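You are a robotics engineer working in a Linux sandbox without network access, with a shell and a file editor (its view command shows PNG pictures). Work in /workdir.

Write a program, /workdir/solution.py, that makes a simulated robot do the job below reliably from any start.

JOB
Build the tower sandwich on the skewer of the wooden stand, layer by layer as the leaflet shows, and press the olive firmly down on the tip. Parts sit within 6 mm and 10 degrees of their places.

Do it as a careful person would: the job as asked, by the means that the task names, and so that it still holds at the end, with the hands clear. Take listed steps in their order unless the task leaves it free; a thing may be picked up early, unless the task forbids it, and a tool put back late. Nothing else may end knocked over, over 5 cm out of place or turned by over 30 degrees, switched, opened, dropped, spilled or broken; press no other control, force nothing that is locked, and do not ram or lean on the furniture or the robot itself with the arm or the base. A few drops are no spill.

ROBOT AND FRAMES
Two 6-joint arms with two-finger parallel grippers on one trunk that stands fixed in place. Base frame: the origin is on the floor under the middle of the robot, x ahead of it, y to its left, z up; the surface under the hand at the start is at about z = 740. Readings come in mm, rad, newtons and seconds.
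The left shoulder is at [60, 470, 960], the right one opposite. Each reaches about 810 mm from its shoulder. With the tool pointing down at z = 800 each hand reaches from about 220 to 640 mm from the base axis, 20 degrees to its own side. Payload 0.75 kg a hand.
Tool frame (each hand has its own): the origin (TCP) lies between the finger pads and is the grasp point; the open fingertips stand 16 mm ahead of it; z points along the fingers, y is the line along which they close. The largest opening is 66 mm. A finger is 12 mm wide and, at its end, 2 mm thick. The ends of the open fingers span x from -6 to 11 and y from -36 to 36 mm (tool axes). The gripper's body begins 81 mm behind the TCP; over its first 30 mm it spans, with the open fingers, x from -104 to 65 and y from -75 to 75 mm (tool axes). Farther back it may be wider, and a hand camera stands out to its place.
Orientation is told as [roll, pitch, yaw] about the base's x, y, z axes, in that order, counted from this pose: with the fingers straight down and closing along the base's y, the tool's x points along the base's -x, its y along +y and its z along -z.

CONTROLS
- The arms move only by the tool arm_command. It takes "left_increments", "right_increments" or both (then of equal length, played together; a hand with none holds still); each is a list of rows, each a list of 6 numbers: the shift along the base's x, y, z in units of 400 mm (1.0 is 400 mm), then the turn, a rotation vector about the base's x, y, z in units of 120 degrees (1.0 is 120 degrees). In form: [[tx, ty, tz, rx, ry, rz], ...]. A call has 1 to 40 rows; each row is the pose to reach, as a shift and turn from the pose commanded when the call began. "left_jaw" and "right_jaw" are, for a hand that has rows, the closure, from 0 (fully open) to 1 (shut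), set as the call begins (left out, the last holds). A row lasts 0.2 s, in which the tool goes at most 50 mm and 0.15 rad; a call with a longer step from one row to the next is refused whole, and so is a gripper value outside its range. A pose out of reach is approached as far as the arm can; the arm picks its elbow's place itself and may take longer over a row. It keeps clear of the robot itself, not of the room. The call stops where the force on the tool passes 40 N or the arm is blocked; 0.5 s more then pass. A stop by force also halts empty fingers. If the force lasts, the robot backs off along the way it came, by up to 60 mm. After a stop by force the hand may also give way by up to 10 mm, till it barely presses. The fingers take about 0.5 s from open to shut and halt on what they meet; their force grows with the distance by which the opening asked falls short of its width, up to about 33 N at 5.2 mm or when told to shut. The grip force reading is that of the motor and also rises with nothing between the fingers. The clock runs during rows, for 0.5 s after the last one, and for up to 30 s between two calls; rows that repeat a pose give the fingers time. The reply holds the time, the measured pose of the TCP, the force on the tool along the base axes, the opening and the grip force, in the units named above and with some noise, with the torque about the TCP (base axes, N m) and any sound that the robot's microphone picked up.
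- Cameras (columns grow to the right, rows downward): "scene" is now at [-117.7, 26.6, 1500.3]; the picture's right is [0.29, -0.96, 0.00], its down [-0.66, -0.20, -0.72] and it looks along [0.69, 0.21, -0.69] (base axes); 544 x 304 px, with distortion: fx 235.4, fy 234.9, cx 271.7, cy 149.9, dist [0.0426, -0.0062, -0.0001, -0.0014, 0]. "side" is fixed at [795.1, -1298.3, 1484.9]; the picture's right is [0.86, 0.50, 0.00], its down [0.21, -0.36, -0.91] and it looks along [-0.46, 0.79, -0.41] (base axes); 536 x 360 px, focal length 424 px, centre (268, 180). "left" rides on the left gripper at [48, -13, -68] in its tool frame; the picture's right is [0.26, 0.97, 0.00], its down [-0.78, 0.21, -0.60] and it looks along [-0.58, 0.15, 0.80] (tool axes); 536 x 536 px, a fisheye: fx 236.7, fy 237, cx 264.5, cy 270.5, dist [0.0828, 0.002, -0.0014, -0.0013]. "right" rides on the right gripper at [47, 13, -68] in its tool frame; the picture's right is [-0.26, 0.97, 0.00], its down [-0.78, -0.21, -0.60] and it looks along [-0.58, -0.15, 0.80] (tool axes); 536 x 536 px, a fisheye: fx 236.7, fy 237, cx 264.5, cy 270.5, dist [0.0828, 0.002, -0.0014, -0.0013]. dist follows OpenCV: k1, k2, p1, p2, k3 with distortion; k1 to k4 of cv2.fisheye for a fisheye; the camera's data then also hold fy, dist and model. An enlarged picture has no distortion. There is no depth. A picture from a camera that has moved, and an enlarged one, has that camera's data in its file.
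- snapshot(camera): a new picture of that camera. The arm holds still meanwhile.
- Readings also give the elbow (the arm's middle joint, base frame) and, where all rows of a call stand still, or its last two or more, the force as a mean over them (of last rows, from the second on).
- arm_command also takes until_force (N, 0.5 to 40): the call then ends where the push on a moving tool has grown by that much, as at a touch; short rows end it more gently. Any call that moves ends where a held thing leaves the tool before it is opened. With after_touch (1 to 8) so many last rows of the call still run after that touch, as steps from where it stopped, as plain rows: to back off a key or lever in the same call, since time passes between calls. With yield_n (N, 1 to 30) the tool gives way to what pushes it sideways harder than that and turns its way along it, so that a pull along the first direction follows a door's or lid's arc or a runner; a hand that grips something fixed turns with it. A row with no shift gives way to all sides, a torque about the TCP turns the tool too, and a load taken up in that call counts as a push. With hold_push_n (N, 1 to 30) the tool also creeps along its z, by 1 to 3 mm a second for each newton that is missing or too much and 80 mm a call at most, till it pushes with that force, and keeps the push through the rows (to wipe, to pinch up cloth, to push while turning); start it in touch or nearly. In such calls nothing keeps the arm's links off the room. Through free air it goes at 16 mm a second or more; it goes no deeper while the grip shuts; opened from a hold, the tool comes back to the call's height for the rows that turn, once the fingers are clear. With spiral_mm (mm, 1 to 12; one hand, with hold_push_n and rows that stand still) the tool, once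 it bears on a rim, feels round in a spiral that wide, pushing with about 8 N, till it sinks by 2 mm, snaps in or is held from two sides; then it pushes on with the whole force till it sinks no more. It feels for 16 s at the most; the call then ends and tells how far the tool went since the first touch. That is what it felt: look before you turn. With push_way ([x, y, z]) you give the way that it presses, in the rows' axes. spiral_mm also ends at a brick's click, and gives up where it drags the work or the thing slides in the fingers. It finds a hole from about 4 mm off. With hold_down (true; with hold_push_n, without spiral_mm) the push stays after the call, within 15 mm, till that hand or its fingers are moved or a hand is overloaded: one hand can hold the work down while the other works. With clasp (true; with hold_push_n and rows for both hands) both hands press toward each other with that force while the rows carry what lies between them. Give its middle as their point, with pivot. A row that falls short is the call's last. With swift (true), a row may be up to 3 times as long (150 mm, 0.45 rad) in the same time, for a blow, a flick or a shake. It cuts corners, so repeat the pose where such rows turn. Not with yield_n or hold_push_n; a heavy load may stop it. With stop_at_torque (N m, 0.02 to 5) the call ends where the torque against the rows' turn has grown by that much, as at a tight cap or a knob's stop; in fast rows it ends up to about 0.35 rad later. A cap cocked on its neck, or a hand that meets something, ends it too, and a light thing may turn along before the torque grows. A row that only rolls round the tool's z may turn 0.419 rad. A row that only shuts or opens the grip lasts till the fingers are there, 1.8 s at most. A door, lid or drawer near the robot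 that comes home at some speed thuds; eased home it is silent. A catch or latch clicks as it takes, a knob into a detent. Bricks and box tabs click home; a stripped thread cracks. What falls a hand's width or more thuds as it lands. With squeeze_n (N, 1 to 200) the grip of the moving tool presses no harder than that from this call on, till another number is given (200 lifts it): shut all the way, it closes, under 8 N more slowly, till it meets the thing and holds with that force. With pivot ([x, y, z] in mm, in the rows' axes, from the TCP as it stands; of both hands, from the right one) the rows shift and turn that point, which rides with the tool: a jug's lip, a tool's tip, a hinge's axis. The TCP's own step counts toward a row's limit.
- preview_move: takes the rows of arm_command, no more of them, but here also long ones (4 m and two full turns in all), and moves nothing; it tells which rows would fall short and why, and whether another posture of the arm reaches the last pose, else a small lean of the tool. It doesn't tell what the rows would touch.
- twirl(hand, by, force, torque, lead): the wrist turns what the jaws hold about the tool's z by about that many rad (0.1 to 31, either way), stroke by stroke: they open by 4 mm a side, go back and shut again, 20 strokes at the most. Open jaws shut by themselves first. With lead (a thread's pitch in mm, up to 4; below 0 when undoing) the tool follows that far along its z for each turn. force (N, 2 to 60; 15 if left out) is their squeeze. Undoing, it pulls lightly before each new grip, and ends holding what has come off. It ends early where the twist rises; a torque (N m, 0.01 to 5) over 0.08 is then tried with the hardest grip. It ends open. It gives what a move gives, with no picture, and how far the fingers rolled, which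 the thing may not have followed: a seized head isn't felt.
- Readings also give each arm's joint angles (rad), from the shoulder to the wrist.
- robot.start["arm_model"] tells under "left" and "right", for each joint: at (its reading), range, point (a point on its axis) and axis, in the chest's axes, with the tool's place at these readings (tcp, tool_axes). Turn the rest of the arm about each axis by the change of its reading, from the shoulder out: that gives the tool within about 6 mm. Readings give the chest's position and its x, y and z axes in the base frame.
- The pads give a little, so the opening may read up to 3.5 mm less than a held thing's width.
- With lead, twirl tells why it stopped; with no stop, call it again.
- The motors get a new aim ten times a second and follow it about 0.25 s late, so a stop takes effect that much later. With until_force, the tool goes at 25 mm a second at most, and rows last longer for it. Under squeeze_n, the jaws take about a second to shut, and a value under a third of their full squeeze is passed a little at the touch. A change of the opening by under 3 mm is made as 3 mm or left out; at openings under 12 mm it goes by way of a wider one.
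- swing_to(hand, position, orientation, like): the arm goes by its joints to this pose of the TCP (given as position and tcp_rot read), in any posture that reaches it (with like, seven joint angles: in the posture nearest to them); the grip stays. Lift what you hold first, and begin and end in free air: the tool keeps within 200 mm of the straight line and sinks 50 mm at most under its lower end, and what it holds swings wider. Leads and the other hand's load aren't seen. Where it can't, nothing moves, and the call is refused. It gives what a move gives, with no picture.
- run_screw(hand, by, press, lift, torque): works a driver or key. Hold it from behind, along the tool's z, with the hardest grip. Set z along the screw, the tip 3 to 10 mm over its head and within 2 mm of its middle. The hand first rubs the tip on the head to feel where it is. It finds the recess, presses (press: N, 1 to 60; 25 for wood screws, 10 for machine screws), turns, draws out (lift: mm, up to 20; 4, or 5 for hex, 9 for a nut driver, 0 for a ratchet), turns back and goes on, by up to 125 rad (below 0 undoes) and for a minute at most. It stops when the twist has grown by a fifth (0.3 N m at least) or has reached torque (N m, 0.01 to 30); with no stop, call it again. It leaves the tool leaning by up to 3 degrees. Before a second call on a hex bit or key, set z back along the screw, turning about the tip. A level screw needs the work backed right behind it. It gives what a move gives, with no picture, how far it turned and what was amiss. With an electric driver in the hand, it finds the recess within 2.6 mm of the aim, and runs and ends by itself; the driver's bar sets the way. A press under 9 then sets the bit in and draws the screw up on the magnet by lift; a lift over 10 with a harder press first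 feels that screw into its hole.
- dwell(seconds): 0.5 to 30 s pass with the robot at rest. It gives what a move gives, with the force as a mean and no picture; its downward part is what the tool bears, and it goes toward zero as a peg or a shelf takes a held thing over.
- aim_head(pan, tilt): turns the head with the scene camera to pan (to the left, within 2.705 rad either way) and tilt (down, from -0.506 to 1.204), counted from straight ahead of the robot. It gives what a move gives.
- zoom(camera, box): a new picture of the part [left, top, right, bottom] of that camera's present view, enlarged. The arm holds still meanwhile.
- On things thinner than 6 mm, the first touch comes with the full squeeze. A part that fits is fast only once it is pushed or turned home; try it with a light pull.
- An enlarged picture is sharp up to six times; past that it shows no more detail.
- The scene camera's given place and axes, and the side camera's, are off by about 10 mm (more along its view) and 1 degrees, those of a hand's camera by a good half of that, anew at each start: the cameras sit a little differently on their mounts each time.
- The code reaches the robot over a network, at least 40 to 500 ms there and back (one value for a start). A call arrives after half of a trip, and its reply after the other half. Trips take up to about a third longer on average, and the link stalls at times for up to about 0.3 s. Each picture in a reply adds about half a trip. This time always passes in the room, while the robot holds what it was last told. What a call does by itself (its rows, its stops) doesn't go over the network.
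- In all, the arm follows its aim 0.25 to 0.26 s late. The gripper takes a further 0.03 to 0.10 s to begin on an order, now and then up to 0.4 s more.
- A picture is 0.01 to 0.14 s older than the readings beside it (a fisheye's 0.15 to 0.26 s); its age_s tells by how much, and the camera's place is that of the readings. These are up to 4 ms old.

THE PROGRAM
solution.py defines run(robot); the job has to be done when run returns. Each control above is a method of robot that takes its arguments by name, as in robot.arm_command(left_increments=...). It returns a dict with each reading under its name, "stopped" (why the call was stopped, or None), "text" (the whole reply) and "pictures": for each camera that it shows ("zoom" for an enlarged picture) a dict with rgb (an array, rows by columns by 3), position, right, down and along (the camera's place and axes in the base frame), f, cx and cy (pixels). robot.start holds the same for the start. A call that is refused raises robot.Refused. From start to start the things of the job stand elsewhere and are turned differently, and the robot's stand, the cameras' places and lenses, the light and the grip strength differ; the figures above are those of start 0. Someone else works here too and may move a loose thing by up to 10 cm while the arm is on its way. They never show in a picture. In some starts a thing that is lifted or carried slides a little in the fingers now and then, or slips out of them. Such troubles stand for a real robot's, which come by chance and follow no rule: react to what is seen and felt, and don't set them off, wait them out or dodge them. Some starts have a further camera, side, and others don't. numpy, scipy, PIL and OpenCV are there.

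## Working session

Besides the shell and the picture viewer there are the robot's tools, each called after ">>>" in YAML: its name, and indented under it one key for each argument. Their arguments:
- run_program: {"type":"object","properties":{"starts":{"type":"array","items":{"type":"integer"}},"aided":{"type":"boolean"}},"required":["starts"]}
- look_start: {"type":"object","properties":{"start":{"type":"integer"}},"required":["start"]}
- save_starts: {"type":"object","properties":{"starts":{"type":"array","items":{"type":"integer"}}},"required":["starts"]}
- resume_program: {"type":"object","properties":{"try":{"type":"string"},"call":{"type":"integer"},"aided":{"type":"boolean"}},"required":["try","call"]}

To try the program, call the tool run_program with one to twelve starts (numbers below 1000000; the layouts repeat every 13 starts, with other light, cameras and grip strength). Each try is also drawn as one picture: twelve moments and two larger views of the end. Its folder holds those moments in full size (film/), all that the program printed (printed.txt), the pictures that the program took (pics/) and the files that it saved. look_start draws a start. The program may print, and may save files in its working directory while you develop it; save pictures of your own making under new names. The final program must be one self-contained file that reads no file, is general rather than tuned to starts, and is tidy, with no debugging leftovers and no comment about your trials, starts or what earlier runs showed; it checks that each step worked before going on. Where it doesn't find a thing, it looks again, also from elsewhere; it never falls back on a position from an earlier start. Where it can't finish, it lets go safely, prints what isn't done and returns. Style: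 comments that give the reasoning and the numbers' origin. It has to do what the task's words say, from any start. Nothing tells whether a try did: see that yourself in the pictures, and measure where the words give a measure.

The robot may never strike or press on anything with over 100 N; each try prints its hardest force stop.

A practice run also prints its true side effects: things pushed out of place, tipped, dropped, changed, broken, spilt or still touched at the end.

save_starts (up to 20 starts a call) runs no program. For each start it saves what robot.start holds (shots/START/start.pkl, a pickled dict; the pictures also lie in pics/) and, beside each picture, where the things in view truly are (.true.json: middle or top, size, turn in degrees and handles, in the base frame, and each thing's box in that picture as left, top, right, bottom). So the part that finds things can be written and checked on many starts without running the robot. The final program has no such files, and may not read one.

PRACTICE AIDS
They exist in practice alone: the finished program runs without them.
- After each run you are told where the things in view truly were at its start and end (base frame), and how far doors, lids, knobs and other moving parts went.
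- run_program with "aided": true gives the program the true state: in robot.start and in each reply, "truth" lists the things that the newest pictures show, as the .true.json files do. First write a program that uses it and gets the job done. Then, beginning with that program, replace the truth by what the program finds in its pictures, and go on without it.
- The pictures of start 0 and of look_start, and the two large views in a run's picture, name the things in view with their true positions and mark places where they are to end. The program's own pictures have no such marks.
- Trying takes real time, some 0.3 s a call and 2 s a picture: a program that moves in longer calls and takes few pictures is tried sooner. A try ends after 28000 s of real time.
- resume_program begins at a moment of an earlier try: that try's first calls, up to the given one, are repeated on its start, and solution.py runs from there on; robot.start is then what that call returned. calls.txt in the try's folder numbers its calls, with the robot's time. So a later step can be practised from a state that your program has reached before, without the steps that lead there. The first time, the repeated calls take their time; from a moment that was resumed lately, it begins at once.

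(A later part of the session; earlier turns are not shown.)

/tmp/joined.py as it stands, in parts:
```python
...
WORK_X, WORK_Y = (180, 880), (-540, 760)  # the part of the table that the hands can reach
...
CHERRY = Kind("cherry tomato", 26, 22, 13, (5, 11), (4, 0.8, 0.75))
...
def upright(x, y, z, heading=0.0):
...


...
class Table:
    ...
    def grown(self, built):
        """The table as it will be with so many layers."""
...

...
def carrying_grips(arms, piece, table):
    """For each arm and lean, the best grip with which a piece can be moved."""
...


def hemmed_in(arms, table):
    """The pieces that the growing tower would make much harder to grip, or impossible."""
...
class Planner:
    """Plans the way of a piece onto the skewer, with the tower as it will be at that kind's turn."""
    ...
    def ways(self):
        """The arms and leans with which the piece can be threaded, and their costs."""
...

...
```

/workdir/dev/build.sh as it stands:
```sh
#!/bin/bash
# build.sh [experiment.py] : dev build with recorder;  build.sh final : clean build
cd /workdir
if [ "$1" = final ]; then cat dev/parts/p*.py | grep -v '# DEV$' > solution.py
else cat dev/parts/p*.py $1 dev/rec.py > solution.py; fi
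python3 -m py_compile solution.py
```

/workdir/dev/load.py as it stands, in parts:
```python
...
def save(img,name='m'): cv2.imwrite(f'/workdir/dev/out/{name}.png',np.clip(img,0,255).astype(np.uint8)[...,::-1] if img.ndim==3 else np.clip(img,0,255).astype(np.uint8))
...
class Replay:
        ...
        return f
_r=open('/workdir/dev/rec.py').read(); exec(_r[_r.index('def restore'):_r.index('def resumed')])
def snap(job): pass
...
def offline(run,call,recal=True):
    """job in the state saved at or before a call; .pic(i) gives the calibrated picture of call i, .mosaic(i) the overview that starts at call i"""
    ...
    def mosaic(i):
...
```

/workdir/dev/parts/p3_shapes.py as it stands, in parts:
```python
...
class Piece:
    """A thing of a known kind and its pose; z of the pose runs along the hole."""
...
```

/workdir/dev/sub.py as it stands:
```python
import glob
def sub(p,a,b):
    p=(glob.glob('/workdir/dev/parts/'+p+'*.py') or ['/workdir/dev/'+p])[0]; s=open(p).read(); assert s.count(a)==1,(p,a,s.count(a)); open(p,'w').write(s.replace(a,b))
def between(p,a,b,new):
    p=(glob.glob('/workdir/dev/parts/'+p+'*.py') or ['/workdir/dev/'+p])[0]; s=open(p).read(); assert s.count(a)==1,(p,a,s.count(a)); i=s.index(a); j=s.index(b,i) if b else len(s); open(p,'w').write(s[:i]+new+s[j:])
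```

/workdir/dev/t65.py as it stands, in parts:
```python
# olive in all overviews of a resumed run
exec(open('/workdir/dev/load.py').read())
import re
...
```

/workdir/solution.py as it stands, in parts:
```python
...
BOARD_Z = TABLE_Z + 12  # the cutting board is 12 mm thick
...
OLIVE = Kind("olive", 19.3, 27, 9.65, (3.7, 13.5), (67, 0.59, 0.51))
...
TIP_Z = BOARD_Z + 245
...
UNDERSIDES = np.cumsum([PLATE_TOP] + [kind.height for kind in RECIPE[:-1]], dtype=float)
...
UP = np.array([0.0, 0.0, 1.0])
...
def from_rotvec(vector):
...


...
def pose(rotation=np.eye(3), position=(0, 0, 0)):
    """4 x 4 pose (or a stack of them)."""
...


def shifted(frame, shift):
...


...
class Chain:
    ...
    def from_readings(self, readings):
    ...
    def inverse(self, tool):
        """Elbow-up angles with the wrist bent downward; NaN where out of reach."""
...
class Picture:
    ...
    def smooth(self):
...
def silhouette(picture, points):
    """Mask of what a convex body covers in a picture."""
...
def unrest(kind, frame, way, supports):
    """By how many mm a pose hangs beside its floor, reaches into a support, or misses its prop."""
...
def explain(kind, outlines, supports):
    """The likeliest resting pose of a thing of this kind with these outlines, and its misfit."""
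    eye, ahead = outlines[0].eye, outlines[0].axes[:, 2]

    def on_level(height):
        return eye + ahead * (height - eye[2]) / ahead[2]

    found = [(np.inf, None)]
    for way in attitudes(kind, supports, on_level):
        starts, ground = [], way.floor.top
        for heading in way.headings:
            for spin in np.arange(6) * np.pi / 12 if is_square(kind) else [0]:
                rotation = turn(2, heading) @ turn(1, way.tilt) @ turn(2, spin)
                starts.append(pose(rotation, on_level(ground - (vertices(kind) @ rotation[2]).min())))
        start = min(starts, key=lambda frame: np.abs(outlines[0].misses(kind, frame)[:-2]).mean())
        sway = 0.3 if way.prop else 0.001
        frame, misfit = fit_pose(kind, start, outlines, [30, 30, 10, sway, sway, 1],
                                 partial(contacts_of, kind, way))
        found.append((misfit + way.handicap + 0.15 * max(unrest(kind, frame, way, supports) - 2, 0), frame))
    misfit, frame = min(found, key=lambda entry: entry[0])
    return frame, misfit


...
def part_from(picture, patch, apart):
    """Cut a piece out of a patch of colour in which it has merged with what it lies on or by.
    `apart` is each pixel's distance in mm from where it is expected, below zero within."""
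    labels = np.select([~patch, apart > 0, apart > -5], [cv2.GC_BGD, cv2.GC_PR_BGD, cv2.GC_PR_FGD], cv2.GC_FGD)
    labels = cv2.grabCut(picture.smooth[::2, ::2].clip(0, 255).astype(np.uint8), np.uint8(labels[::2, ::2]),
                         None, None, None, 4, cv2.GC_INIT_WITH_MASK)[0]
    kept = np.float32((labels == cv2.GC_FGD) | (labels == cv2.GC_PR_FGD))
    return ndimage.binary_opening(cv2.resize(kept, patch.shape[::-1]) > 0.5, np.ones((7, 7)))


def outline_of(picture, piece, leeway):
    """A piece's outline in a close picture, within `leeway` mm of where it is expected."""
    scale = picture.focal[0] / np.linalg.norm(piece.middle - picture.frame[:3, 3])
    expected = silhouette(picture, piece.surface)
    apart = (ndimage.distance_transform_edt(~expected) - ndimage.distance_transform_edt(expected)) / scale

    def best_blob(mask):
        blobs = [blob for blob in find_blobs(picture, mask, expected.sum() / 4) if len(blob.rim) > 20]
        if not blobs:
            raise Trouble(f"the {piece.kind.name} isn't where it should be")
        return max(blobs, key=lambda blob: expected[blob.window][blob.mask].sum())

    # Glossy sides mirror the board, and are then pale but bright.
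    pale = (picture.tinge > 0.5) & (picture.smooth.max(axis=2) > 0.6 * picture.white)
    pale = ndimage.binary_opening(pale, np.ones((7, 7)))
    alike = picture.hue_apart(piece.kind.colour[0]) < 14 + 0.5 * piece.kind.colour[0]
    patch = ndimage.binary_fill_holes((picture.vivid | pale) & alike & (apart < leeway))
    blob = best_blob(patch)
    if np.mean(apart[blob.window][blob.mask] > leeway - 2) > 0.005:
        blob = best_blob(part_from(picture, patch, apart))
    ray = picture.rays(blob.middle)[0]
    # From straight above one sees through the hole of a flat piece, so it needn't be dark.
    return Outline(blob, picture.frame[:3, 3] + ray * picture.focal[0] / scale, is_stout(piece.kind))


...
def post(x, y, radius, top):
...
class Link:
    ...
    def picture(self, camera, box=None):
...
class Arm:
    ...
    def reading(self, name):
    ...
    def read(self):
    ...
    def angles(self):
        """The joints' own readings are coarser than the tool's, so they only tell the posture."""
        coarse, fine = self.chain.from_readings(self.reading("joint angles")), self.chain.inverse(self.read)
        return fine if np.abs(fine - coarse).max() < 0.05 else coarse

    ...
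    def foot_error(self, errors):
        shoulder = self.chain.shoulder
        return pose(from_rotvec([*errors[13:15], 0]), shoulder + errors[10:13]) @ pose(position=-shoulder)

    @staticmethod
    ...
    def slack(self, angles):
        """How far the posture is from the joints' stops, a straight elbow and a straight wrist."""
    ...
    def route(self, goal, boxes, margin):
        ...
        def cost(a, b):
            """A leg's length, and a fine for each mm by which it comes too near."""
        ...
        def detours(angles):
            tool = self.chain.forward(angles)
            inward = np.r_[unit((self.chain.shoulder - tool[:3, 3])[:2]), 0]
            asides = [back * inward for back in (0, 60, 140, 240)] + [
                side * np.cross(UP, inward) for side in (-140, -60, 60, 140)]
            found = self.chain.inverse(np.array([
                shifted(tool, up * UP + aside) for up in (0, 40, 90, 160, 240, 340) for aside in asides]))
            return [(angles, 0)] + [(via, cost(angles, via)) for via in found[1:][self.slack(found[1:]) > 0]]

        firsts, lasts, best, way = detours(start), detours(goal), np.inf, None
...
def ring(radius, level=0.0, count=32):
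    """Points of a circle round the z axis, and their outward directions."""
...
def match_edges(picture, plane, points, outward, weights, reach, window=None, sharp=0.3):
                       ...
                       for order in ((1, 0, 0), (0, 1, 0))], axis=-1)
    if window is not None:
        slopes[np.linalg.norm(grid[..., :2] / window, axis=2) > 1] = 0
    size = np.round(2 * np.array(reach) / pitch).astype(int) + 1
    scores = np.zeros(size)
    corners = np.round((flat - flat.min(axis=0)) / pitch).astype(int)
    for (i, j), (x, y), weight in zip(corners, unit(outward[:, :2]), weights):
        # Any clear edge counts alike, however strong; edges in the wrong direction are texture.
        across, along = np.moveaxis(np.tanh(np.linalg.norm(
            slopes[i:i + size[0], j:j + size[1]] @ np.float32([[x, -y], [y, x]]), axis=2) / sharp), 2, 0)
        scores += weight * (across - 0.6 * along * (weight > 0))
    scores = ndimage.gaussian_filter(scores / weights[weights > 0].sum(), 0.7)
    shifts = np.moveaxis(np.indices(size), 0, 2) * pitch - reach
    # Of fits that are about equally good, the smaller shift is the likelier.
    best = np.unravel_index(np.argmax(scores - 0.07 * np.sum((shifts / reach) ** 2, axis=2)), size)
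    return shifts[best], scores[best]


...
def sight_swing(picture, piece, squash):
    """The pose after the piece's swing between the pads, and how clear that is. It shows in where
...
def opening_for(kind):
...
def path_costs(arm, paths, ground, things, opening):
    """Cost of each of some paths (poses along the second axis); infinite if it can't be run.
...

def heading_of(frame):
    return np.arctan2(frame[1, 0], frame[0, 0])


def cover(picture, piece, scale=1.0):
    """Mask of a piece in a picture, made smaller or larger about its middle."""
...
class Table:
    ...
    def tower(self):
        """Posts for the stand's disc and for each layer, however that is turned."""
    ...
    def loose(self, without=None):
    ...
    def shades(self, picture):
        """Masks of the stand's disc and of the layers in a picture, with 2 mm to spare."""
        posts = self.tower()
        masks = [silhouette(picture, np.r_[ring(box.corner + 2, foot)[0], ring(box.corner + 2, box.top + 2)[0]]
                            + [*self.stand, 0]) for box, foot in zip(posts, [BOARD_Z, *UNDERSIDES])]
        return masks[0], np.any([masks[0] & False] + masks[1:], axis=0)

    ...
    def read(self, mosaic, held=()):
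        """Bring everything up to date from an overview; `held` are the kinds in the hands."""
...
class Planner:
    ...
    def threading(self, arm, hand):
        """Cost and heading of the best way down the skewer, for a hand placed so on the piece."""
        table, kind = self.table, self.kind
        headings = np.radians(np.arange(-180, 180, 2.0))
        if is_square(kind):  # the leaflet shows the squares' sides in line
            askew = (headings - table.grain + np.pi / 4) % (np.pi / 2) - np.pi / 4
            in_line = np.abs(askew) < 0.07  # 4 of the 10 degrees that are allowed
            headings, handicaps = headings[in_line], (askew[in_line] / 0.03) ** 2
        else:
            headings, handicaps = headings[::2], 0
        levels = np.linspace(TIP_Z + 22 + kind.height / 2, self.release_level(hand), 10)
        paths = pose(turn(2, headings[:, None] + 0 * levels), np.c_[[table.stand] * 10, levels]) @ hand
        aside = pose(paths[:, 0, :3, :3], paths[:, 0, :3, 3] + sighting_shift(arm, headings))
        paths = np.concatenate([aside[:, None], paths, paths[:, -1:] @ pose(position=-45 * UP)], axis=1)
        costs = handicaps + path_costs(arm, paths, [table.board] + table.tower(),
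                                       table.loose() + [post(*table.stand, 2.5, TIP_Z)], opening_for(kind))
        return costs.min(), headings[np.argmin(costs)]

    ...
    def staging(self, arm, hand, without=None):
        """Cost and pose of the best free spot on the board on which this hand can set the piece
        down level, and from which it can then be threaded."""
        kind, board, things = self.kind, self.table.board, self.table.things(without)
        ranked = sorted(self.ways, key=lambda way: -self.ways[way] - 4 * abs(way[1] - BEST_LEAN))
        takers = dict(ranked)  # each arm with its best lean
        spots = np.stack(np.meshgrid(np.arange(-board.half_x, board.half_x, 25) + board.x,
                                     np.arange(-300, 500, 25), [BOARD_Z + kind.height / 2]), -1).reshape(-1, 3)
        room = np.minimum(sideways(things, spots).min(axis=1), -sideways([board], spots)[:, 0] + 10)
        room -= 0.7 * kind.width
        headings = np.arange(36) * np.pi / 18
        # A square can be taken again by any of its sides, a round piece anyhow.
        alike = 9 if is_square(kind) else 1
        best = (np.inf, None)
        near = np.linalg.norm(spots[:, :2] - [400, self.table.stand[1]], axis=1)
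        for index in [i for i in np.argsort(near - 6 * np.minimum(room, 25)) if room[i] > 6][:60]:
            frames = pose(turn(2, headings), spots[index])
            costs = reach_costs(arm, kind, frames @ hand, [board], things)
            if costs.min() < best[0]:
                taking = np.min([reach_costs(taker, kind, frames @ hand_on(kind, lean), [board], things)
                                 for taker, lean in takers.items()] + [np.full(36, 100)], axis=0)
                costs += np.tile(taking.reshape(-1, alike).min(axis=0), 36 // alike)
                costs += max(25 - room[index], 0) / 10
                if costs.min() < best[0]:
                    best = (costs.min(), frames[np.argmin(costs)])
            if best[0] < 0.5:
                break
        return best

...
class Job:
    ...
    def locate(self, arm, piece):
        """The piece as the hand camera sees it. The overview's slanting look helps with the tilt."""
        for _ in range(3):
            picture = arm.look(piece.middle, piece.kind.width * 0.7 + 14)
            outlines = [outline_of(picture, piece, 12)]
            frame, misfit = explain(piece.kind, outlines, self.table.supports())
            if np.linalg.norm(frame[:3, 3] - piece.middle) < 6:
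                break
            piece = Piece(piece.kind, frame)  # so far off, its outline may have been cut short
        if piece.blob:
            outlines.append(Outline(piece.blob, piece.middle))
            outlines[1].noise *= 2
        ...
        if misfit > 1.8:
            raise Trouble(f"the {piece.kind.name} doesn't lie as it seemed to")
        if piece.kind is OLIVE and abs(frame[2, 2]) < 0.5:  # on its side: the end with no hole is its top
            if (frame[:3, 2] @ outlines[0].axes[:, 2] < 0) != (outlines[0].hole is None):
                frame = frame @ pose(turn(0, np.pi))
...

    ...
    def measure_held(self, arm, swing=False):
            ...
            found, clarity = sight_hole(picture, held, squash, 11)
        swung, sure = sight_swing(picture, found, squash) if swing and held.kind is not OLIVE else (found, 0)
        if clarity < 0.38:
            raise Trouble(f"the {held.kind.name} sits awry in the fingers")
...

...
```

```bash
cd /workdir; cat > /tmp/e.py <<'EOF'
exec(open('/workdir/dev/sub.py').read())
sub('p8','''def heading_of(frame):
    return np.arctan2(frame[1, 0], frame[0, 0])


''','')
s=open('/workdir/dev/rec.py').read()
if 'def heading_of' not in s: open('/workdir/dev/rec.py','a').write("def heading_of(frame): return np.arctan2(frame[1, 0], frame[0, 0])\n")
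s=open('/workdir/dev/load.py').read()
if 'def heading_of' not in s: open('/workdir/dev/load.py','a').write("\ndef heading_of(frame): return np.arctan2(frame[1, 0], frame[0, 0])\n")
sub('p3','''        found.append((misfit + way.handicap + 0.15 * max(unrest(kind, frame, way, supports) - 2, 0), frame))
''','''        misfit += way.handicap + 0.15 * max(unrest(kind, frame, way, supports) - 2, 0)
        found.append((misfit, frame))
''')
sub('p3','''    labels = np.select([~patch, apart > 0, apart > -5], [cv2.GC_BGD, cv2.GC_PR_BGD, cv2.GC_PR_FGD], cv2.GC_FGD)
    labels = cv2.grabCut(picture.smooth[::2, ::2].clip(0, 255).astype(np.uint8), np.uint8(labels[::2, ::2]),
''','''    labels = np.select([~patch, apart > 0, apart > -5],
                       [cv2.GC_BGD, cv2.GC_PR_BGD, cv2.GC_PR_FGD], cv2.GC_FGD)
    labels = cv2.grabCut(np.uint8(picture.smooth[::2, ::2].clip(0, 255)), np.uint8(labels[::2, ::2]),
''')
sub('p3','''    apart = (ndimage.distance_transform_edt(~expected) - ndimage.distance_transform_edt(expected)) / scale
''','''    outside, inside = map(ndimage.distance_transform_edt, (~expected, expected))
    apart = (outside - inside) / scale
''')
sub('p4','''        coarse, fine = self.chain.from_readings(self.reading("joint angles")), self.chain.inverse(self.read)
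''','''        coarse = self.chain.from_readings(self.reading("joint angles"))
        fine = self.chain.inverse(self.read)
''')
sub('p4','''        return pose(from_rotvec([*errors[13:15], 0]), shoulder + errors[10:13]) @ pose(position=-shoulder)
''','''        true_foot = pose(from_rotvec([*errors[13:15], 0]), shoulder + errors[10:13])
        return true_foot @ pose(position=-shoulder)
''')
sub('p4','''            found = self.chain.inverse(np.array([
                shifted(tool, up * UP + aside) for up in (0, 40, 90, 160, 240, 340) for aside in asides]))
            return [(angles, 0)] + [(via, cost(angles, via)) for via in found[1:][self.slack(found[1:]) > 0]]
''','''            shifts = [up * UP + aside for up in (0, 40, 90, 160, 240, 340) for aside in asides]
            vias = self.chain.inverse(np.array([shifted(tool, shift) for shift in shifts[1:]]))
            return [(angles, 0)] + [(via, cost(angles, via)) for via in vias[self.slack(vias) > 0]]
''')
sub('p6','''        across, along = np.moveaxis(np.tanh(np.linalg.norm(
            slopes[i:i + size[0], j:j + size[1]] @ np.float32([[x, -y], [y, x]]), axis=2) / sharp), 2, 0)
''','''        turned = slopes[i:i + size[0], j:j + size[1]] @ np.float32([[x, -y], [y, x]])
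        across, along = np.moveaxis(np.tanh(np.linalg.norm(turned, axis=2) / sharp), 2, 0)
''')
sub('p8','''        posts = self.tower()
        masks = [silhouette(picture, np.r_[ring(box.corner + 2, foot)[0], ring(box.corner + 2, box.top + 2)[0]]
                            + [*self.stand, 0]) for box, foot in zip(posts, [BOARD_Z, *UNDERSIDES])]
''','''        masks = []
        for box, foot in zip(self.tower(), [BOARD_Z, *UNDERSIDES]):
            rims = np.r_[ring(box.corner + 2, foot)[0], ring(box.corner + 2, box.top + 2)[0]]
            masks.append(silhouette(picture, rims + [*self.stand, 0]))
''')
sub('p9','''        costs = handicaps + path_costs(arm, paths, [table.board] + table.tower(),
                                       table.loose() + [post(*table.stand, 2.5, TIP_Z)], opening_for(kind))
''','''        ground, things = [table.board] + table.tower(), table.loose() + [post(*table.stand, 2.5, TIP_Z)]
        costs = handicaps + path_costs(arm, paths, ground, things, opening_for(kind))
''')
sub('p9','''        spots = np.stack(np.meshgrid(np.arange(-board.half_x, board.half_x, 25) + board.x,
                                     np.arange(-300, 500, 25), [BOARD_Z + kind.height / 2]), -1).reshape(-1, 3)
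''','''        xs, ys = np.arange(-board.half_x, board.half_x, 25) + board.x, np.arange(-300, 500, 25)
        spots = np.stack(np.meshgrid(xs, ys, [BOARD_Z + kind.height / 2]), -1).reshape(-1, 3)
''')
sub('pa','''        if piece.kind is OLIVE and abs(frame[2, 2]) < 0.5:  # on its side: the end with no hole is its top
''','''        if piece.kind is OLIVE and abs(frame[2, 2]) < 0.5:  # on its side: its top has no hole
''')
sub('pa','''        swung, sure = sight_swing(picture, found, squash) if swing and held.kind is not OLIVE else (found, 0)
''','''        swung, sure = found, 0
        if swing and held.kind is not OLIVE:
            swung, sure = sight_swing(picture, found, squash)
''')
EOF
python3 /tmp/e.py; cat > dev/exp_pan.py <<'EOF'


_prepare = Job.prepare
Job.prepare = lambda self, attempt: _prepare(self, attempt + 1 + int(os.getcwd()[-1]) % 2)
EOF
dev/build.sh final; python3 dev/unused.py; awk 'length>104 {print FNR": "$0}' solution.py; dev/build.sh dev/exp_pan.py
```

```text
unused run
undefined []
```

>>> run_program:
  starts: [403,404,408,412,413]

```text
start 403: the program ran to its end; ended at 2044 s after 970 calls; force stops 0; side effects: none; picture: runs/036_start403/film.png
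truly, at the start (base frame, mm): wooden skewer stand middle [515.0, 106.0, 874.0], turned 87.0 degrees; large toast square middle [628.0, 313.0, 758.0], turned -92.0 degrees; chicken patty middle [645.0, 197.0, 758.0], turned 87.0 degrees; cheddar square middle [351.0, -79.0, 756.0], turned 150.0 degrees; tomato round middle [644.0, -289.0, 756.0], turned -111.0 degrees; large toast square middle [674.0, 440.0, 757.0], turned -151.0 degrees; omelette square middle [502.0, 242.0, 757.0], turned 10.0 degrees; sausage round middle [457.0, -296.0, 757.0], turned 160.0 degrees; tomato round middle [683.0, -191.0, 752.0], turned 71.0 degrees; medium toast square middle [367.0, 288.0, 758.0], turned 124.0 degrees; cheddar square middle [629.0, -116.0, 756.0], turned -83.0 degrees; sausage round middle [514.0, -190.0, 757.0], turned -2.0 degrees; cucumber round middle [392.0, -231.0, 756.0], turned 80.0 degrees; medium toast square middle [522.0, 479.0, 758.0], turned -121.0 degrees; cucumber round middle [390.0, -165.0, 756.0], turned 51.0 degrees; small toast square middle [364.0, 208.0, 758.0], turned 119.0 degrees
truly, at the end (base frame, mm): wooden skewer stand middle [515.0, 106.0, 874.0], turned 87.0 degrees; large toast square middle [515.0, 106.0, 821.0], turned -5.0 degrees; chicken patty middle [514.0, 106.0, 791.0], turned 140.0 degrees; cheddar square middle [514.0, 108.0, 802.0], turned -94.0 degrees; tomato round middle [515.0, 107.0, 811.0], turned -92.0 degrees; large toast square middle [516.0, 107.0, 778.0], turned 88.0 degrees; omelette square middle [514.0, 108.0, 833.0], turned -3.0 degrees; sausage round middle [515.0, 107.0, 883.0], turned -130.0 degrees; tomato round middle [513.0, 108.0, 853.0], turned 42.0 degrees; medium toast square middle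 [516.0, 106.0, 904.0], turned 177.0 degrees; cheddar square middle [514.0, 108.0, 874.0], turned -93.0 degrees; sausage round middle [515.0, 106.0, 843.0], turned 52.0 degrees; cucumber round middle [514.0, 108.0, 914.0], turned -53.0 degrees; medium toast square middle [513.0, 107.0, 863.0], turned -94.0 degrees; cucumber round middle [515.0, 107.0, 893.0], turned 102.0 degrees; small toast square middle [514.0, 107.0, 953.0], turned 177.0 degrees
Layer 1: the olive can't be gripped as planned.
Layer 8: the right arm doesn't get to its aim.
All layers are on the skewer, and the olive has snapped home.
real 1592 s {'arm_command': 1127, 'aim_head': 1, 'dwell': 1, 'snapshot': 91, 'zoom': 281} cpu 92 MB 421

start 404: the program ran to its end; ended at 1240 s after 801 calls; force stops 0; side effects: none; picture: runs/036_start404/film.png
truly, at the start (base frame, mm): wooden skewer stand middle [384.0, 118.0, 874.0], turned -81.0 degrees; large toast square middle [672.0, 383.0, 746.0], turned 153.0 degrees; chicken patty middle [573.0, 295.0, 758.0], turned 19.0 degrees; cheddar square middle [377.0, -94.0, 756.0], turned 174.0 degrees; tomato round middle [588.0, -286.0, 756.0], turned 63.0 degrees; large toast square middle [582.0, 508.0, 758.0], turned -30.0 degrees; omelette square middle [465.0, 245.0, 757.0], turned -91.0 degrees; sausage round middle [497.0, -244.0, 757.0], turned 85.0 degrees; tomato round middle [541.0, -163.0, 756.0], turned -103.0 degrees; medium toast square middle [449.0, 336.0, 758.0], turned -108.0 degrees; cheddar square middle [575.0, 133.0, 756.0], turned -136.0 degrees; sausage round middle [429.0, -257.0, 757.0], turned 173.0 degrees; cucumber round middle [335.0, -239.0, 756.0], turned -141.0 degrees; medium toast square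 middle [445.0, 519.0, 758.0], turned 51.0 degrees; cucumber round middle [335.0, -166.0, 756.0], turned 122.0 degrees; small toast square middle [296.0, 421.0, 757.0], turned -126.0 degrees
truly, at the end (base frame, mm): wooden skewer stand middle [399.0, 22.0, 874.0], turned -80.0 degrees; large toast square middle [398.0, 22.0, 821.0], turned 100.0 degrees; chicken patty middle [399.0, 22.0, 791.0], turned -26.0 degrees; cheddar square middle [399.0, 21.0, 802.0], turned -170.0 degrees; tomato round middle [397.0, 21.0, 811.0], turned 128.0 degrees; large toast square middle [398.0, 22.0, 778.0], turned -80.0 degrees; omelette square middle [397.0, 23.0, 833.0], turned -80.0 degrees; sausage round middle [399.0, 21.0, 883.0], turned 161.0 degrees; tomato round middle [398.0, 23.0, 853.0], turned -77.0 degrees; medium toast square middle [398.0, 23.0, 863.0], turned -80.0 degrees; cheddar square middle [398.0, 22.0, 874.0], turned -170.0 degrees; sausage round middle [398.0, 22.0, 843.0], turned -96.0 degrees; cucumber round middle [398.0, 21.0, 914.0], turned 70.0 degrees; medium toast square middle [398.0, 23.0, 904.0], turned 100.0 degrees; cucumber round middle [399.0, 21.0, 893.0], turned -24.0 degrees; small toast square middle [398.0, 22.0, 954.0], turned 10.0 degrees
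Layer 18: no cherry tomato lies where it can be gripped.
Layer 18: no cherry tomato lies where it can be gripped.
Layer 18: the cherry tomato can't be gripped as planned.
Layer 18: no cherry tomato lies where it can be gripped.
Layer 18: no cherry tomato lies where it can be gripped.
Layer 18: no cherry tomato lies where it can be gripped.
Layer 18: no cherry tomato lies where it can be gripped.
Layer 18: no cherry tomato lies where it can be gripped.
Layer 18: no cherry tomato lies where it can be gripped.
Layer 18: no cherry tomato lies where it can be gripped.
Layer 18: no cherry tomato lies where it can be gripped.
Layer 18: no cherry tomato lies where it can be gripped.
Layer 18: no cherry tomato lies where it can be gripped.
Not done: cherry tomato, olive, pressing the olive down.
real 1140 s {'arm_command': 738, 'aim_head': 0, 'dwell': 1, 'snapshot': 102, 'zoom': 187} cpu 112 MB 401

start 408: the program ran to its end; ended at 1635 s after 847 calls; force stops 0; side effects: none; picture: runs/036_start408/film.png
truly, at the start (base frame, mm): wooden skewer stand middle [434.0, 127.0, 874.0], turned 76.0 degrees; large toast square middle [699.0, 515.0, 746.0], turned -79.0 degrees; chicken patty middle [703.0, 405.0, 746.0], turned -83.0 degrees; cheddar square middle [420.0, -51.0, 756.0], turned 157.0 degrees; tomato round middle [601.0, -111.0, 756.0], turned -89.0 degrees; large toast square middle [484.0, 569.0, 758.0], turned -150.0 degrees; omelette square middle [479.0, 292.0, 757.0], turned 7.0 degrees; sausage round middle [457.0, -254.0, 757.0], turned -147.0 degrees; tomato round middle [497.0, -120.0, 756.0], turned 133.0 degrees; medium toast square middle [388.0, 390.0, 758.0], turned -142.0 degrees; cheddar square middle [698.0,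 -204.0, 744.0], turned 18.0 degrees; sausage round middle [389.0, -258.0, 757.0], turned 11.0 degrees; cucumber round middle [318.0, -230.0, 756.0], turned 106.0 degrees; medium toast square middle [428.0, 470.0, 758.0], turned -106.0 degrees; cucumber round middle [315.0, -138.0, 756.0], turned 156.0 degrees; small toast square middle [314.0, 410.0, 758.0], turned -53.0 degrees
truly, at the end (base frame, mm): wooden skewer stand middle [433.0, 127.0, 874.0], turned 76.0 degrees; large toast square middle [432.0, 128.0, 821.0], turned 166.0 degrees; chicken patty middle [432.0, 128.0, 791.0], turned -170.0 degrees; cheddar square middle [431.0, 127.0, 802.0], turned 77.0 degrees; tomato round middle [432.0, 129.0, 853.0], turned -61.0 degrees; large toast square middle [432.0, 127.0, 778.0], turned 166.0 degrees; omelette square middle [432.0, 127.0, 833.0], turned -103.0 degrees; sausage round middle [432.0, 127.0, 883.0], turned 166.0 degrees; tomato round middle [432.0, 128.0, 811.0], turned 54.0 degrees; medium toast square middle [432.0, 128.0, 904.0], turned -104.0 degrees; cheddar square middle [434.0, 128.0, 874.0], turned -103.0 degrees; sausage round middle [433.0, 128.0, 843.0], turned 113.0 degrees; cucumber round middle [433.0, 129.0, 914.0], turned 10.0 degrees; medium toast square middle [432.0, 128.0, 863.0], turned -104.0 degrees; cucumber round middle [432.0, 127.0, 893.0], turned -132.0 degrees; small toast square middle [432.0, 128.0, 925.0], turned 76.0 degrees
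All layers are on the skewer, and the olive has snapped home.
real 1417 s {'arm_command': 1008, 'aim_head': 1, 'dwell': 1, 'snapshot': 82, 'zoom': 236} cpu 89 MB 404

start 412: the program ran to its end; ended at 1612 s after 957 calls; force stops 0; side effects: none; picture: runs/036_start412/film.png
truly, at the start (base frame, mm): wooden skewer stand middle [500.0, 140.0, 874.0], turned -90.0 degrees; large toast square middle [642.0, 382.0, 758.0], turned 165.0 degrees; chicken patty middle [610.0, 295.0, 758.0], turned -84.0 degrees; cheddar square middle [469.0, -292.0, 756.0], turned 165.0 degrees; tomato round middle [626.0, -144.0, 756.0], turned 5.0 degrees; large toast square middle [633.0, 516.0, 758.0], turned -121.0 degrees; omelette square middle [515.0, 295.0, 757.0], turned -91.0 degrees; sausage round middle [682.0, -266.0, 752.0], turned 20.0 degrees; tomato round middle [598.0, -269.0, 756.0], turned 79.0 degrees; medium toast square middle [473.0, 386.0, 758.0], turned -117.0 degrees; cheddar square middle [623.0, 130.0, 756.0], turned -63.0 degrees; sausage round middle [515.0, -110.0, 757.0], turned -86.0 degrees; cucumber round middle [509.0, -194.0, 756.0], turned 128.0 degrees; medium toast square middle [523.0, 536.0, 758.0], turned 60.0 degrees; cucumber round middle [418.0, -138.0, 756.0], turned -82.0 degrees; small toast square middle [403.0, 280.0, 758.0], turned -84.0 degrees
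truly, at the end (base frame, mm): wooden skewer stand middle [500.0, 140.0, 874.0], turned -90.0 degrees; large toast square middle [498.0, 140.0, 821.0], turned 94.0 degrees; chicken patty middle [500.0, 139.0, 791.0], turned -103.0 degrees; cheddar square middle [500.0, 140.0, 874.0], turned -89.0 degrees; tomato round middle [499.0, 139.0, 853.0], turned 89.0 degrees; large toast square middle [499.0, 139.0, 778.0], turned -179.0 degrees; omelette square middle [500.0, 138.0, 833.0], turned 0.0 degrees; sausage round middle [501.0, 139.0, 883.0], turned 114.0 degrees; tomato round middle [498.0, 140.0, 811.0], turned -169.0 degrees; medium toast square middle [500.0, 138.0, 904.0], turned 0.0 degrees; cheddar square middle [500.0, 141.0, 802.0], turned 1.0 degrees; sausage round middle [500.0, 141.0, 843.0], turned 15.0 degrees; medium toast square middle [500.0, 141.0, 863.0], turned 90.0 degrees; small toast square middle [499.0, 140.0, 925.0], turned -89.0 degrees; frankfurter piece middle [499.0, 140.0, 939.0], turned 147.0 degrees; small toast square middle [500.0, 140.0, 953.0], turned -179.0 degrees
All layers are on the skewer, and the olive has snapped home.
real 1351 s {'arm_command': 979, 'aim_head': 0, 'dwell': 1, 'snapshot': 79, 'zoom': 206} cpu 87 MB 415

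start 413: the program ran to its end; ended at 1356 s after 846 calls; force stops 0; side effects: none; picture: runs/036_start413/film.png
truly, at the start (base frame, mm): wooden skewer stand middle [450.0, 190.0, 874.0], turned -90.0 degrees; large toast square middle [581.0, 437.0, 758.0], turned -18.0 degrees; chicken patty middle [544.0, 316.0, 758.0], turned 111.0 degrees; cheddar square middle [440.0, -224.0, 756.0], turned -8.0 degrees; tomato round middle [630.0, -88.0, 753.0], turned -75.0 degrees; large toast square middle [536.0, 575.0, 758.0], turned 160.0 degrees; omelette square middle [423.0, 328.0, 757.0], turned 85.0 degrees; sausage round middle [635.0, -171.0, 752.0], turned -97.0 degrees; tomato round middle [537.0, -111.0, 756.0], turned -111.0 degrees; medium toast square middle [301.0, 583.0, 758.0], turned -31.0 degrees; cheddar square middle [586.0, 16.0, 756.0], turned -169.0 degrees; sausage round middle [465.0, -60.0, 757.0], turned -86.0 degrees; cucumber round middle [321.0, -201.0, 756.0], turned 136.0 degrees; medium toast square middle [448.0, 574.0, 758.0], turned -10.0 degrees; cucumber round middle [438.0, -116.0, 756.0], turned -3.0 degrees; small toast square middle [294.0, 499.0, 756.0], turned -48.0 degrees
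truly, at the end (base frame, mm): wooden skewer stand middle [450.0, 190.0, 874.0], turned -90.0 degrees; large toast square middle [450.0, 191.0, 821.0], turned -179.0 degrees; chicken patty middle [450.0, 192.0, 791.0], turned -167.0 degrees; cheddar square middle [450.0, 190.0, 802.0], turned -89.0 degrees; tomato round middle [450.0, 190.0, 853.0], turned -96.0 degrees; large toast square middle [449.0, 191.0, 778.0], turned 90.0 degrees; omelette square middle [450.0, 190.0, 833.0], turned 0.0 degrees; sausage round middle [449.0, 191.0, 883.0], turned -104.0 degrees; tomato round middle [450.0, 191.0, 811.0], turned -102.0 degrees; medium toast square middle [449.0, 191.0, 863.0], turned 0.0 degrees; cheddar square middle [448.0, 190.0, 874.0], turned 90.0 degrees; sausage round middle [450.0, 191.0, 843.0], turned -59.0 degrees; cucumber round middle [450.0, 192.0, 914.0], turned -165.0 degrees; medium toast square middle [449.0, 191.0, 904.0], turned 0.0 degrees; cucumber round middle [450.0, 191.0, 893.0], turned 36.0 degrees; small toast square middle [450.0, 190.0, 953.0], turned 0.0 degrees
All layers are on the skewer, and the olive has snapped home.
real 1206 s {'arm_command': 852, 'aim_head': 0, 'dwell': 1, 'snapshot': 74, 'zoom': 188} cpu 90 MB 397
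```

```bash
cd /workdir; grep -v "^ *[0-9]* \+\(held\|locate\|both\|at grip\|tip\|through\|down\|grown\)" runs/036_start404/log.txt | cut -c1-170 | head -120
```

```text
  13 table 0 [393.14 140.85] 99.7 19 []
  70 table 0 [378.8  118.34] 98.7 19 []
  70 agreeing 79 64
 130 table 0 [392.88  22.48] 99.7 19 []
 130 agreeing 165 139
 130 board [453.22  89.68  -0.   159.   438.5    0.   752.  ] [[779.03  62.15  -0.09 110.   220.     0.   800.  ]]
 130 [  0.8  -5.4  -7.1 -13.1  29.4  -9.1   0.    0.1  -4.3  -6.5  -0.2   1.6  -2.    0.1  -1.9   4.1   0.9  -6.4  -1.7  -0.7  -2.3]
 130 [-21.    4.6   6.9  50.8  32.9  39.7   2.4  -4.5   1.6  -7.4   0.9  -0.4  -0.5   2.7   2.5  -3.3  -2.2  -1.4   7.3  -5.4   0.6]
 137 table 0 [392.88  22.48] 99.7 19 []
 137 LAYER 1 large toast at (577, 507, 758) tilt 0.00 left lean -0.75 cost 0.5 heading 149 
 169 table 1 [392.78  22.52] 99.7 18 []
 169 LAYER 2 chicken patty at (568, 294, 758) tilt 0.00 left lean -0.75 cost 0.2 heading -135 
 203 table 2 [392.75  22.53] 99.7 17 []
 203 LAYER 3 cheddar at (371, -94, 756) tilt 0.00 right lean -0.7 cost 0.4 heading -96 
 238 table 3 [392.76  22.5 ] 99.7 16 []
 238 LAYER 4 tomato at (581, -287, 757) tilt 0.00 right lean -0.75 cost 0.2 heading 141 
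 270 table 4 [392.89  22.47] 99.7 15 []
 270 LAYER 5 large toast at (668, 383, 746) tilt 0.00 left lean -0.7 cost 1.3 heading 146 
 301 table 5 [392.81  22.49] 99.7 14 []
 301 LAYER 6 omelette at (460, 245, 758) tilt 0.00 left lean -0.7 cost 0.4 heading 90 
 331 table 6 [392.87  22.52] 99.7 13 []
 331 LAYER 7 sausage at (422, -257, 757) tilt 0.00 right lean -0.75 cost 0.2 heading 116 
 363 table 7 [392.91  22.48] 99.7 12 []
 363 LAYER 8 tomato at (534, -163, 757) tilt 0.00 right lean -0.75 cost 0.2 heading 163 
 395 table 8 [392.89  22.46] 99.7 11 []
 395 LAYER 9 medium toast at (444, 336, 758) tilt 0.00 left lean -0.75 cost 0.3 heading 72 
 424 table 9 [392.8  22.5] 99.7 9 ['cherry tomato']
 426   found cherry tomato at (491, 33, 763) tilt 0.00
 427 LAYER 10 cheddar at (569, 132, 756) tilt 0.00 left lean -0.7 cost 1.9 heading 128 
 460 table 10 [392.78  22.5 ] 99.7 9 []
 460 LAYER 11 sausage at (490, -244, 757) tilt 0.00 right lean -0.75 cost 0.2 heading 137 
 491 table 11 [392.9   22.49] 99.7 8 []
 491 LAYER 12 cucumber at (328, -166, 756) tilt 0.00 right lean -0.7 cost 0.1 heading -3 
 525 table 12 [392.89  22.49] 99.7 7 []
 525 LAYER 13 medium toast at (441, 519, 758) tilt 0.00 left lean -0.7 cost 0.0 heading 50 
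 554 table 13 [392.81  22.51] 99.7 6 []
 554 LAYER 14 cucumber at (328, -239, 756) tilt 0.00 right lean -0.7 cost 0.0 heading -19 
 586 table 14 [392.9   22.49] 99.7 5 []
 586 LAYER 15 small toast at (508, 414, 758) tilt 0.00 left lean -0.7 cost 0.0 heading 125 
 614 table 15 [392.79  22.52] 99.7 4 []
 614 LAYER 16 frankfurter at (306, 302, 760) tilt 0.00 left lean -0.7 cost 0.0 heading -68 
 644 table 16 [392.91  22.5 ] 99.7 3 []
 644 LAYER 17 small toast at (292, 422, 756) tilt 0.56 left lean -0.7 cost 1.3 heading -46 
 673 table 17 [392.81  22.54] 99.7 2 []
 673 <run_path>.Trouble: no cherry tomato lies where it can be gripped < advance:2061 choose:1819
 680 table 17 [392.9  22.5] 99.7 1 ['cherry tomato']
 682   found cherry tomato at (491, 32, 763) tilt 0.00
 683 <run_path>.Trouble: no cherry tomato lies where it can be gripped < advance:2061 choose:1819
 690 table 17 [392.9  22.5] 99.7 1 ['cherry tomato']
 694   found cherry tomato at (493, 32, 766) tilt 0.72
 695 LAYER 18 cherry tomato at (493, 32, 766) tilt 0.72 left lean 0.6 cost 13.2 heading -10 RELAY
 697 <run_path>.Trouble: the cherry tomato can't be gripped as planned < advance:2062 take:1858
 705 table 17 [392.81  22.54] 99.7 2 []
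 705 <run_path>.Trouble: no cherry tomato lies where it can be gripped < advance:2061 choose:1819
 712 table 17 [392.91  22.5 ] 99.7 1 ['cherry tomato']
 716   found cherry tomato at (492, 32, 763) tilt 0.00
 717 <run_path>.Trouble: no cherry tomato lies where it can be gripped < advance:2061 choose:1819
 724 table 17 [392.9  22.5] 99.7 1 ['cherry tomato']
 726   found cherry tomato at (491, 32, 763) tilt 0.00
 727 <run_path>.Trouble: no cherry tomato lies where it can be gripped < advance:2061 choose:1819
 734 table 17 [392.9  22.5] 99.7 1 ['cherry tomato']
 736   found cherry tomato at (491, 32, 763) tilt 0.00
 737 <run_path>.Trouble: no cherry tomato lies where it can be gripped < advance:2061 choose:1819
 744 table 17 [392.91  22.5 ] 99.7 1 ['cherry tomato']
 746   found cherry tomato at (491, 33, 763) tilt 0.00
 747 <run_path>.Trouble: no cherry tomato lies where it can be gripped < advance:2061 choose:1819
 754 table 17 [392.9  22.5] 99.7 1 ['cherry tomato']
 758   found cherry tomato at (491, 32, 763) tilt 0.00
 759 <run_path>.Trouble: no cherry tomato lies where it can be gripped < advance:2061 choose:1819
 766 table 17 [392.9  22.5] 99.7 1 ['cherry tomato']
 770   found cherry tomato at (491, 33, 763) tilt 0.00
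 771 <run_path>.Trouble: no cherry tomato lies where it can be gripped < advance:2061 choose:1819
 778 table 17 [392.9  22.5] 99.7 1 ['cherry tomato']
 780   found cherry tomato at (488, 34, 765) tilt 1.57
 781 <run_path>.Trouble: no cherry tomato lies where it can be gripped < advance:2061 choose:1819
 788 table 17 [392.9  22.5] 99.7 1 ['cherry tomato']
 790   found cherry tomato at (490, 32, 763) tilt 0.00
 791 <run_path>.Trouble: no cherry tomato lies where it can be gripped < advance:2061 choose:1819
 798 table 17 [392.91  22.5 ] 99.7 1 ['cherry tomato']
 800   found cherry tomato at (491, 32, 763) tilt 0.00
 801 <run_path>.Trouble: no cherry tomato lies where it can be gripped < advance:2061 choose:1819
```

```bash
cd /workdir; cat > dev/t66.py <<'EOF'
# overviews of a run: t66.py run y0 y1 x0 x1 calls...
exec(open('/workdir/dev/load.py').read())
run=sys.argv[1]; y0,y1,x0,x1=map(int,sys.argv[2:6]); job=offline(run,100); ims=[]
for c in map(int,sys.argv[6:]):
    m=job.mosaic(c-6); im=m.rgb[WORK_X[1]-x1:WORK_X[1]-x0,WORK_Y[1]-y1:WORK_Y[1]-y0].copy()
    cv2.putText(im,str(c),(2,14),0,0.5,(0,0,255),2); ims.append(im)
save(np.hstack(ims))
EOF
grep " table " runs/036_start404/log.txt | awk '{print $1,$3,$4,$5,$6}' | head -30 | tr '\n' ';'
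```

```text
13 0 [393.14 140.85] 99.7;70 0 [378.8 118.34] 98.7;130 0 [392.88 22.48] 99.7;137 0 [392.88 22.48] 99.7;169 1 [392.78 22.52] 99.7;203 2 [392.75 22.53] 99.7;238 3 [392.76 22.5 ];270 4 [392.89 22.47] 99.7;301 5 [392.81 22.49] 99.7;331 6 [392.87 22.52] 99.7;363 7 [392.91 22.48] 99.7;395 8 [392.89 22.46] 99.7;424 9 [392.8 22.5] 99.7;460 10 [392.78 22.5 ];491 11 [392.9 22.49] 99.7;525 12 [392.89 22.49] 99.7;554 13 [392.81 22.51] 99.7;586 14 [392.9 22.49] 99.7;614 15 [392.79 22.52] 99.7;644 16 [392.91 22.5 ];673 17 [392.81 22.54] 99.7;680 17 [392.9 22.5] 99.7;690 17 [392.9 22.5] 99.7;705 17 [392.81 22.54] 99.7;712 17 [392.91 22.5 ];724 17 [392.9 22.5] 99.7;734 17 [392.9 22.5] 99.7;744 17 [392.91 22.5 ];754 17 [392.9 22.5] 99.7;766 17 [392.9 22.5] 99.7;
```

```bash
cd /workdir; cat > dev/t67.py <<'EOF'
exec(open('/workdir/dev/load.py').read())
job=offline('036_start404',160); T=job.table
ch=[p for p in T.pieces if p.kind is CHERRY][0]; print(T.built,ch,T.stand,np.array(T.leaflet[0]))
for n in (0,5,9,12,15,17):
    later=T.grown(n); later.pieces=[]
    print(n,[(g.arm.side[0],g.lean,round(g.cost,1)) for g in carrying_grips(job.arms,ch,later) if g.cost<100])
print('now',[(g.arm.side[0],g.lean,round(g.cost,1)) for g in carrying_grips(job.arms,ch,T) if g.cost<100])
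print([str(p) for p in hemmed_in(job.arms,T)])
print([str(p) for p in T.pieces])
job=offline('036_start404',675); T=job.table
ch=[p for p in T.pieces if p.kind is CHERRY][0]; print(T.built,ch,[str(p) for p in T.pieces])
print('end',[(g.arm.side[0],g.lean,round(g.cost,1)) for g in carrying_grips(job.arms,ch,T) if g.cost<100])
P=Planner(job.arms,T,CHERRY); print({(a.side,l):round(c,1) for (a,l),c in P.ways.items()})
EOF
python3 dev/t67.py; python3 dev/t66.py 036_start404 -150 250 250 700 70 137 424 673
```

```text
0 cherry tomato at (490, 32, 765) [392.88  22.48] [779.03  62.15  -0.09 110.   220.     0.   800.  ]
0 [('l', -0.7, np.float64(1.5)), ('l', -0.8, np.float64(1.5)), ('l', 0.7, np.float64(7.3)), ('l', 0.76, np.float64(7.1)), ('l', 0.82, np.float64(6.9)), ('l', 0.9, np.float64(7.0)), ('l', 1.0, np.float64(7.4)), ('r', 1.0, np.float64(9.2)), ('r', 1.17, np.float64(8.9)), ('l', -1.0, np.float64(2.2)), ('r', -1.0, np.float64(4.2)), ('l', -1.17, np.float64(4.1)), ('r', -1.17, np.float64(4.6))]
5 [('l', -0.7, np.float64(1.5)), ('l', -0.8, np.float64(1.5)), ('l', 0.7, np.float64(7.3)), ('l', 0.76, np.float64(7.1)), ('l', 0.82, np.float64(6.9)), ('l', 0.9, np.float64(7.2)), ('l', 1.0, np.float64(9.9)), ('r', 1.0, np.float64(11.4)), ('l', -1.0, np.float64(2.2)), ('r', -1.0, np.float64(4.2))]
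9 [('l', -0.7, np.float64(2.6)), ('l', 0.7, np.float64(7.3)), ('l', 0.76, np.float64(7.2)), ('l', 0.82, np.float64(8.6)), ('r', -1.0, np.float64(5.5))]
12 [('l', 0.7, np.float64(7.3)), ('l', 0.76, np.float64(7.2)), ('l', 0.82, np.float64(8.9)), ('r', -1.0, np.float64(5.9))]
15 [('l', 0.7, np.float64(7.3)), ('l', 0.76, np.float64(7.2)), ('l', 0.82, np.float64(8.9)), ('r', -1.0, np.float64(5.9))]
17 [('l', 0.7, np.float64(7.3)), ('l', 0.76, np.float64(7.2)), ('l', 0.82, np.float64(8.9)), ('r', -1.0, np.float64(5.9))]
now [('l', -0.7, np.float64(1.5)), ('l', -0.8, np.float64(1.5)), ('l', 0.7, np.float64(7.3)), ('l', 0.76, np.float64(7.1)), ('l', 0.82, np.float64(6.9)), ('l', 0.9, np.float64(7.0)), ('l', 1.0, np.float64(7.4)), ('r', 1.0, np.float64(9.2)), ('r', 1.17, np.float64(8.9)), ('l', -1.0, np.float64(2.2)), ('r', -1.0, np.float64(4.2)), ('l', -1.17, np.float64(4.1)), ('r', -1.17, np.float64(4.6))]
[]
['large toast at (668, 383, 746)', 'olive at (592, 10, 765)', 'tomato at (581, -287, 757)', 'large toast at (577, 507, 758)', 'cheddar at (569, 132, 756)', 'chicken patty at (568, 294, 758)', 'tomato at (534, -163, 757)', 'small toast at (508, 414, 758)', 'sausage at (490, -244, 757)', 'cherry tomato at (490, 32, 765)', 'omelette at (460, 245, 758)', 'medium toast at (444, 336, 758)', 'medium toast at (441, 519, 758)', 'sausage at (422, -257, 757)', 'cheddar at (371, -94, 756)', 'cucumber at (328, -239, 756)', 'cucumber at (328, -166, 756)', 'frankfurter at (306, 302, 760)', 'small toast at (292, 422, 756)']Traceback (most recent call last):
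  File "/workdir/dev/t67.py", line 11, in <module>
    ch=[p for p in T.pieces if p.kind is CHERRY][0]; print(T.built,ch,[str(p) for p in T.pieces])
       ~~~~~~~~~~~~~~~~~~~~~~~~~~~~~~~~~~~~~~~~~^^^
IndexError: list index out of range
```

```bash
cd /workdir; cat > dev/t67.py <<'EOF'
exec(open('/workdir/dev/load.py').read())
job=offline('036_start404',668); T=job.table; T.read(job.mosaic(667))
ch=[p for p in T.pieces if p.kind is CHERRY][0]; print(T.built,ch,[str(p) for p in T.pieces])
f=lambda T,ch:[(g.arm.side[0],g.lean,round(float(g.cost),1),round(np.degrees(heading_of(g.frame)))) for g in carrying_grips(job.arms,ch,T) if g.cost<100]
print('end',f(T,ch))
P=Planner(job.arms,T,CHERRY); print({(a.side,l):round(float(c),1) for (a,l),c in P.ways.items()})
E=T.grown(17); E.pieces=[]; print('alone',f(E,ch))
for z in (763,764,765):
  for x in (490,491,492,494):
    print(x,z,f(E,Piece(CHERRY,upright(x,32,z))))
EOF
python3 dev/t67.py
```

```text
  grown? 1.00 0.1 [33.64  0.55  0.84]
table 17 [392.81  22.54] 99.7 2 []
17 cherry tomato at (491, 33, 763) ['olive at (592, 10, 765)', 'cherry tomato at (491, 33, 763)']
end []
{('left', -0.7): 0.0, ('left', -0.75): 0.0, ('left', -0.66): 0.0, ('left', -0.55): 0.0, ('left', -0.35): 0.0, ('left', -0.87): 0.0, ('left', -1.0): 0.0, ('left', -1.17): 0.0, ('right', -0.7): 0.0, ('right', -0.75): 0.0, ('right', -0.66): 0.0, ('right', -0.55): 0.0, ('right', -0.35): 1.0, ('right', -0.87): 0.0, ('right', -1.0): 0.0, ('right', -1.17): 0.0}
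alone []
490 763 []
491 763 []
492 763 [('l', -0.7, 5.2, 64)]
494 763 [('l', -0.7, 4.0, 68), ('l', -0.55, 4.9, 64), ('l', -0.8, 4.4, 68), ('l', 0.6, 9.8, -112), ('l', 0.7, 9.9, -112), ('l', 0.76, 10.1, -108), ('l', 0.82, 10.3, -108), ('l', 0.9, 10.6, -108), ('l', 1.0, 11.1, -104)]
490 764 []
491 764 []
492 764 [('l', -0.7, 5.2, 64)]
494 764 [('l', -0.7, 4.0, 68), ('l', -0.55, 4.8, 68), ('l', -0.8, 4.3, 72), ('l', 0.6, 9.6, -112), ('l', 0.7, 9.9, -108), ('l', 0.76, 10.1, -108), ('l', 0.82, 10.3, -108), ('l', 0.9, 10.6, -108), ('l', 1.0, 11.1, -104)]
490 765 []
491 765 []
492 765 [('l', -0.7, 5.2, 64)]
494 765 [('l', -0.7, 3.9, 68), ('l', -0.55, 4.7, 68), ('l', -0.8, 4.3, 72), ('l', 0.6, 9.6, -112), ('l', 0.7, 9.9, -108), ('l', 0.76, 10.0, -108), ('l', 0.82, 10.3, -108), ('l', 0.9, 10.6, -108), ('l', 1.0, 11.0, -104)]
```

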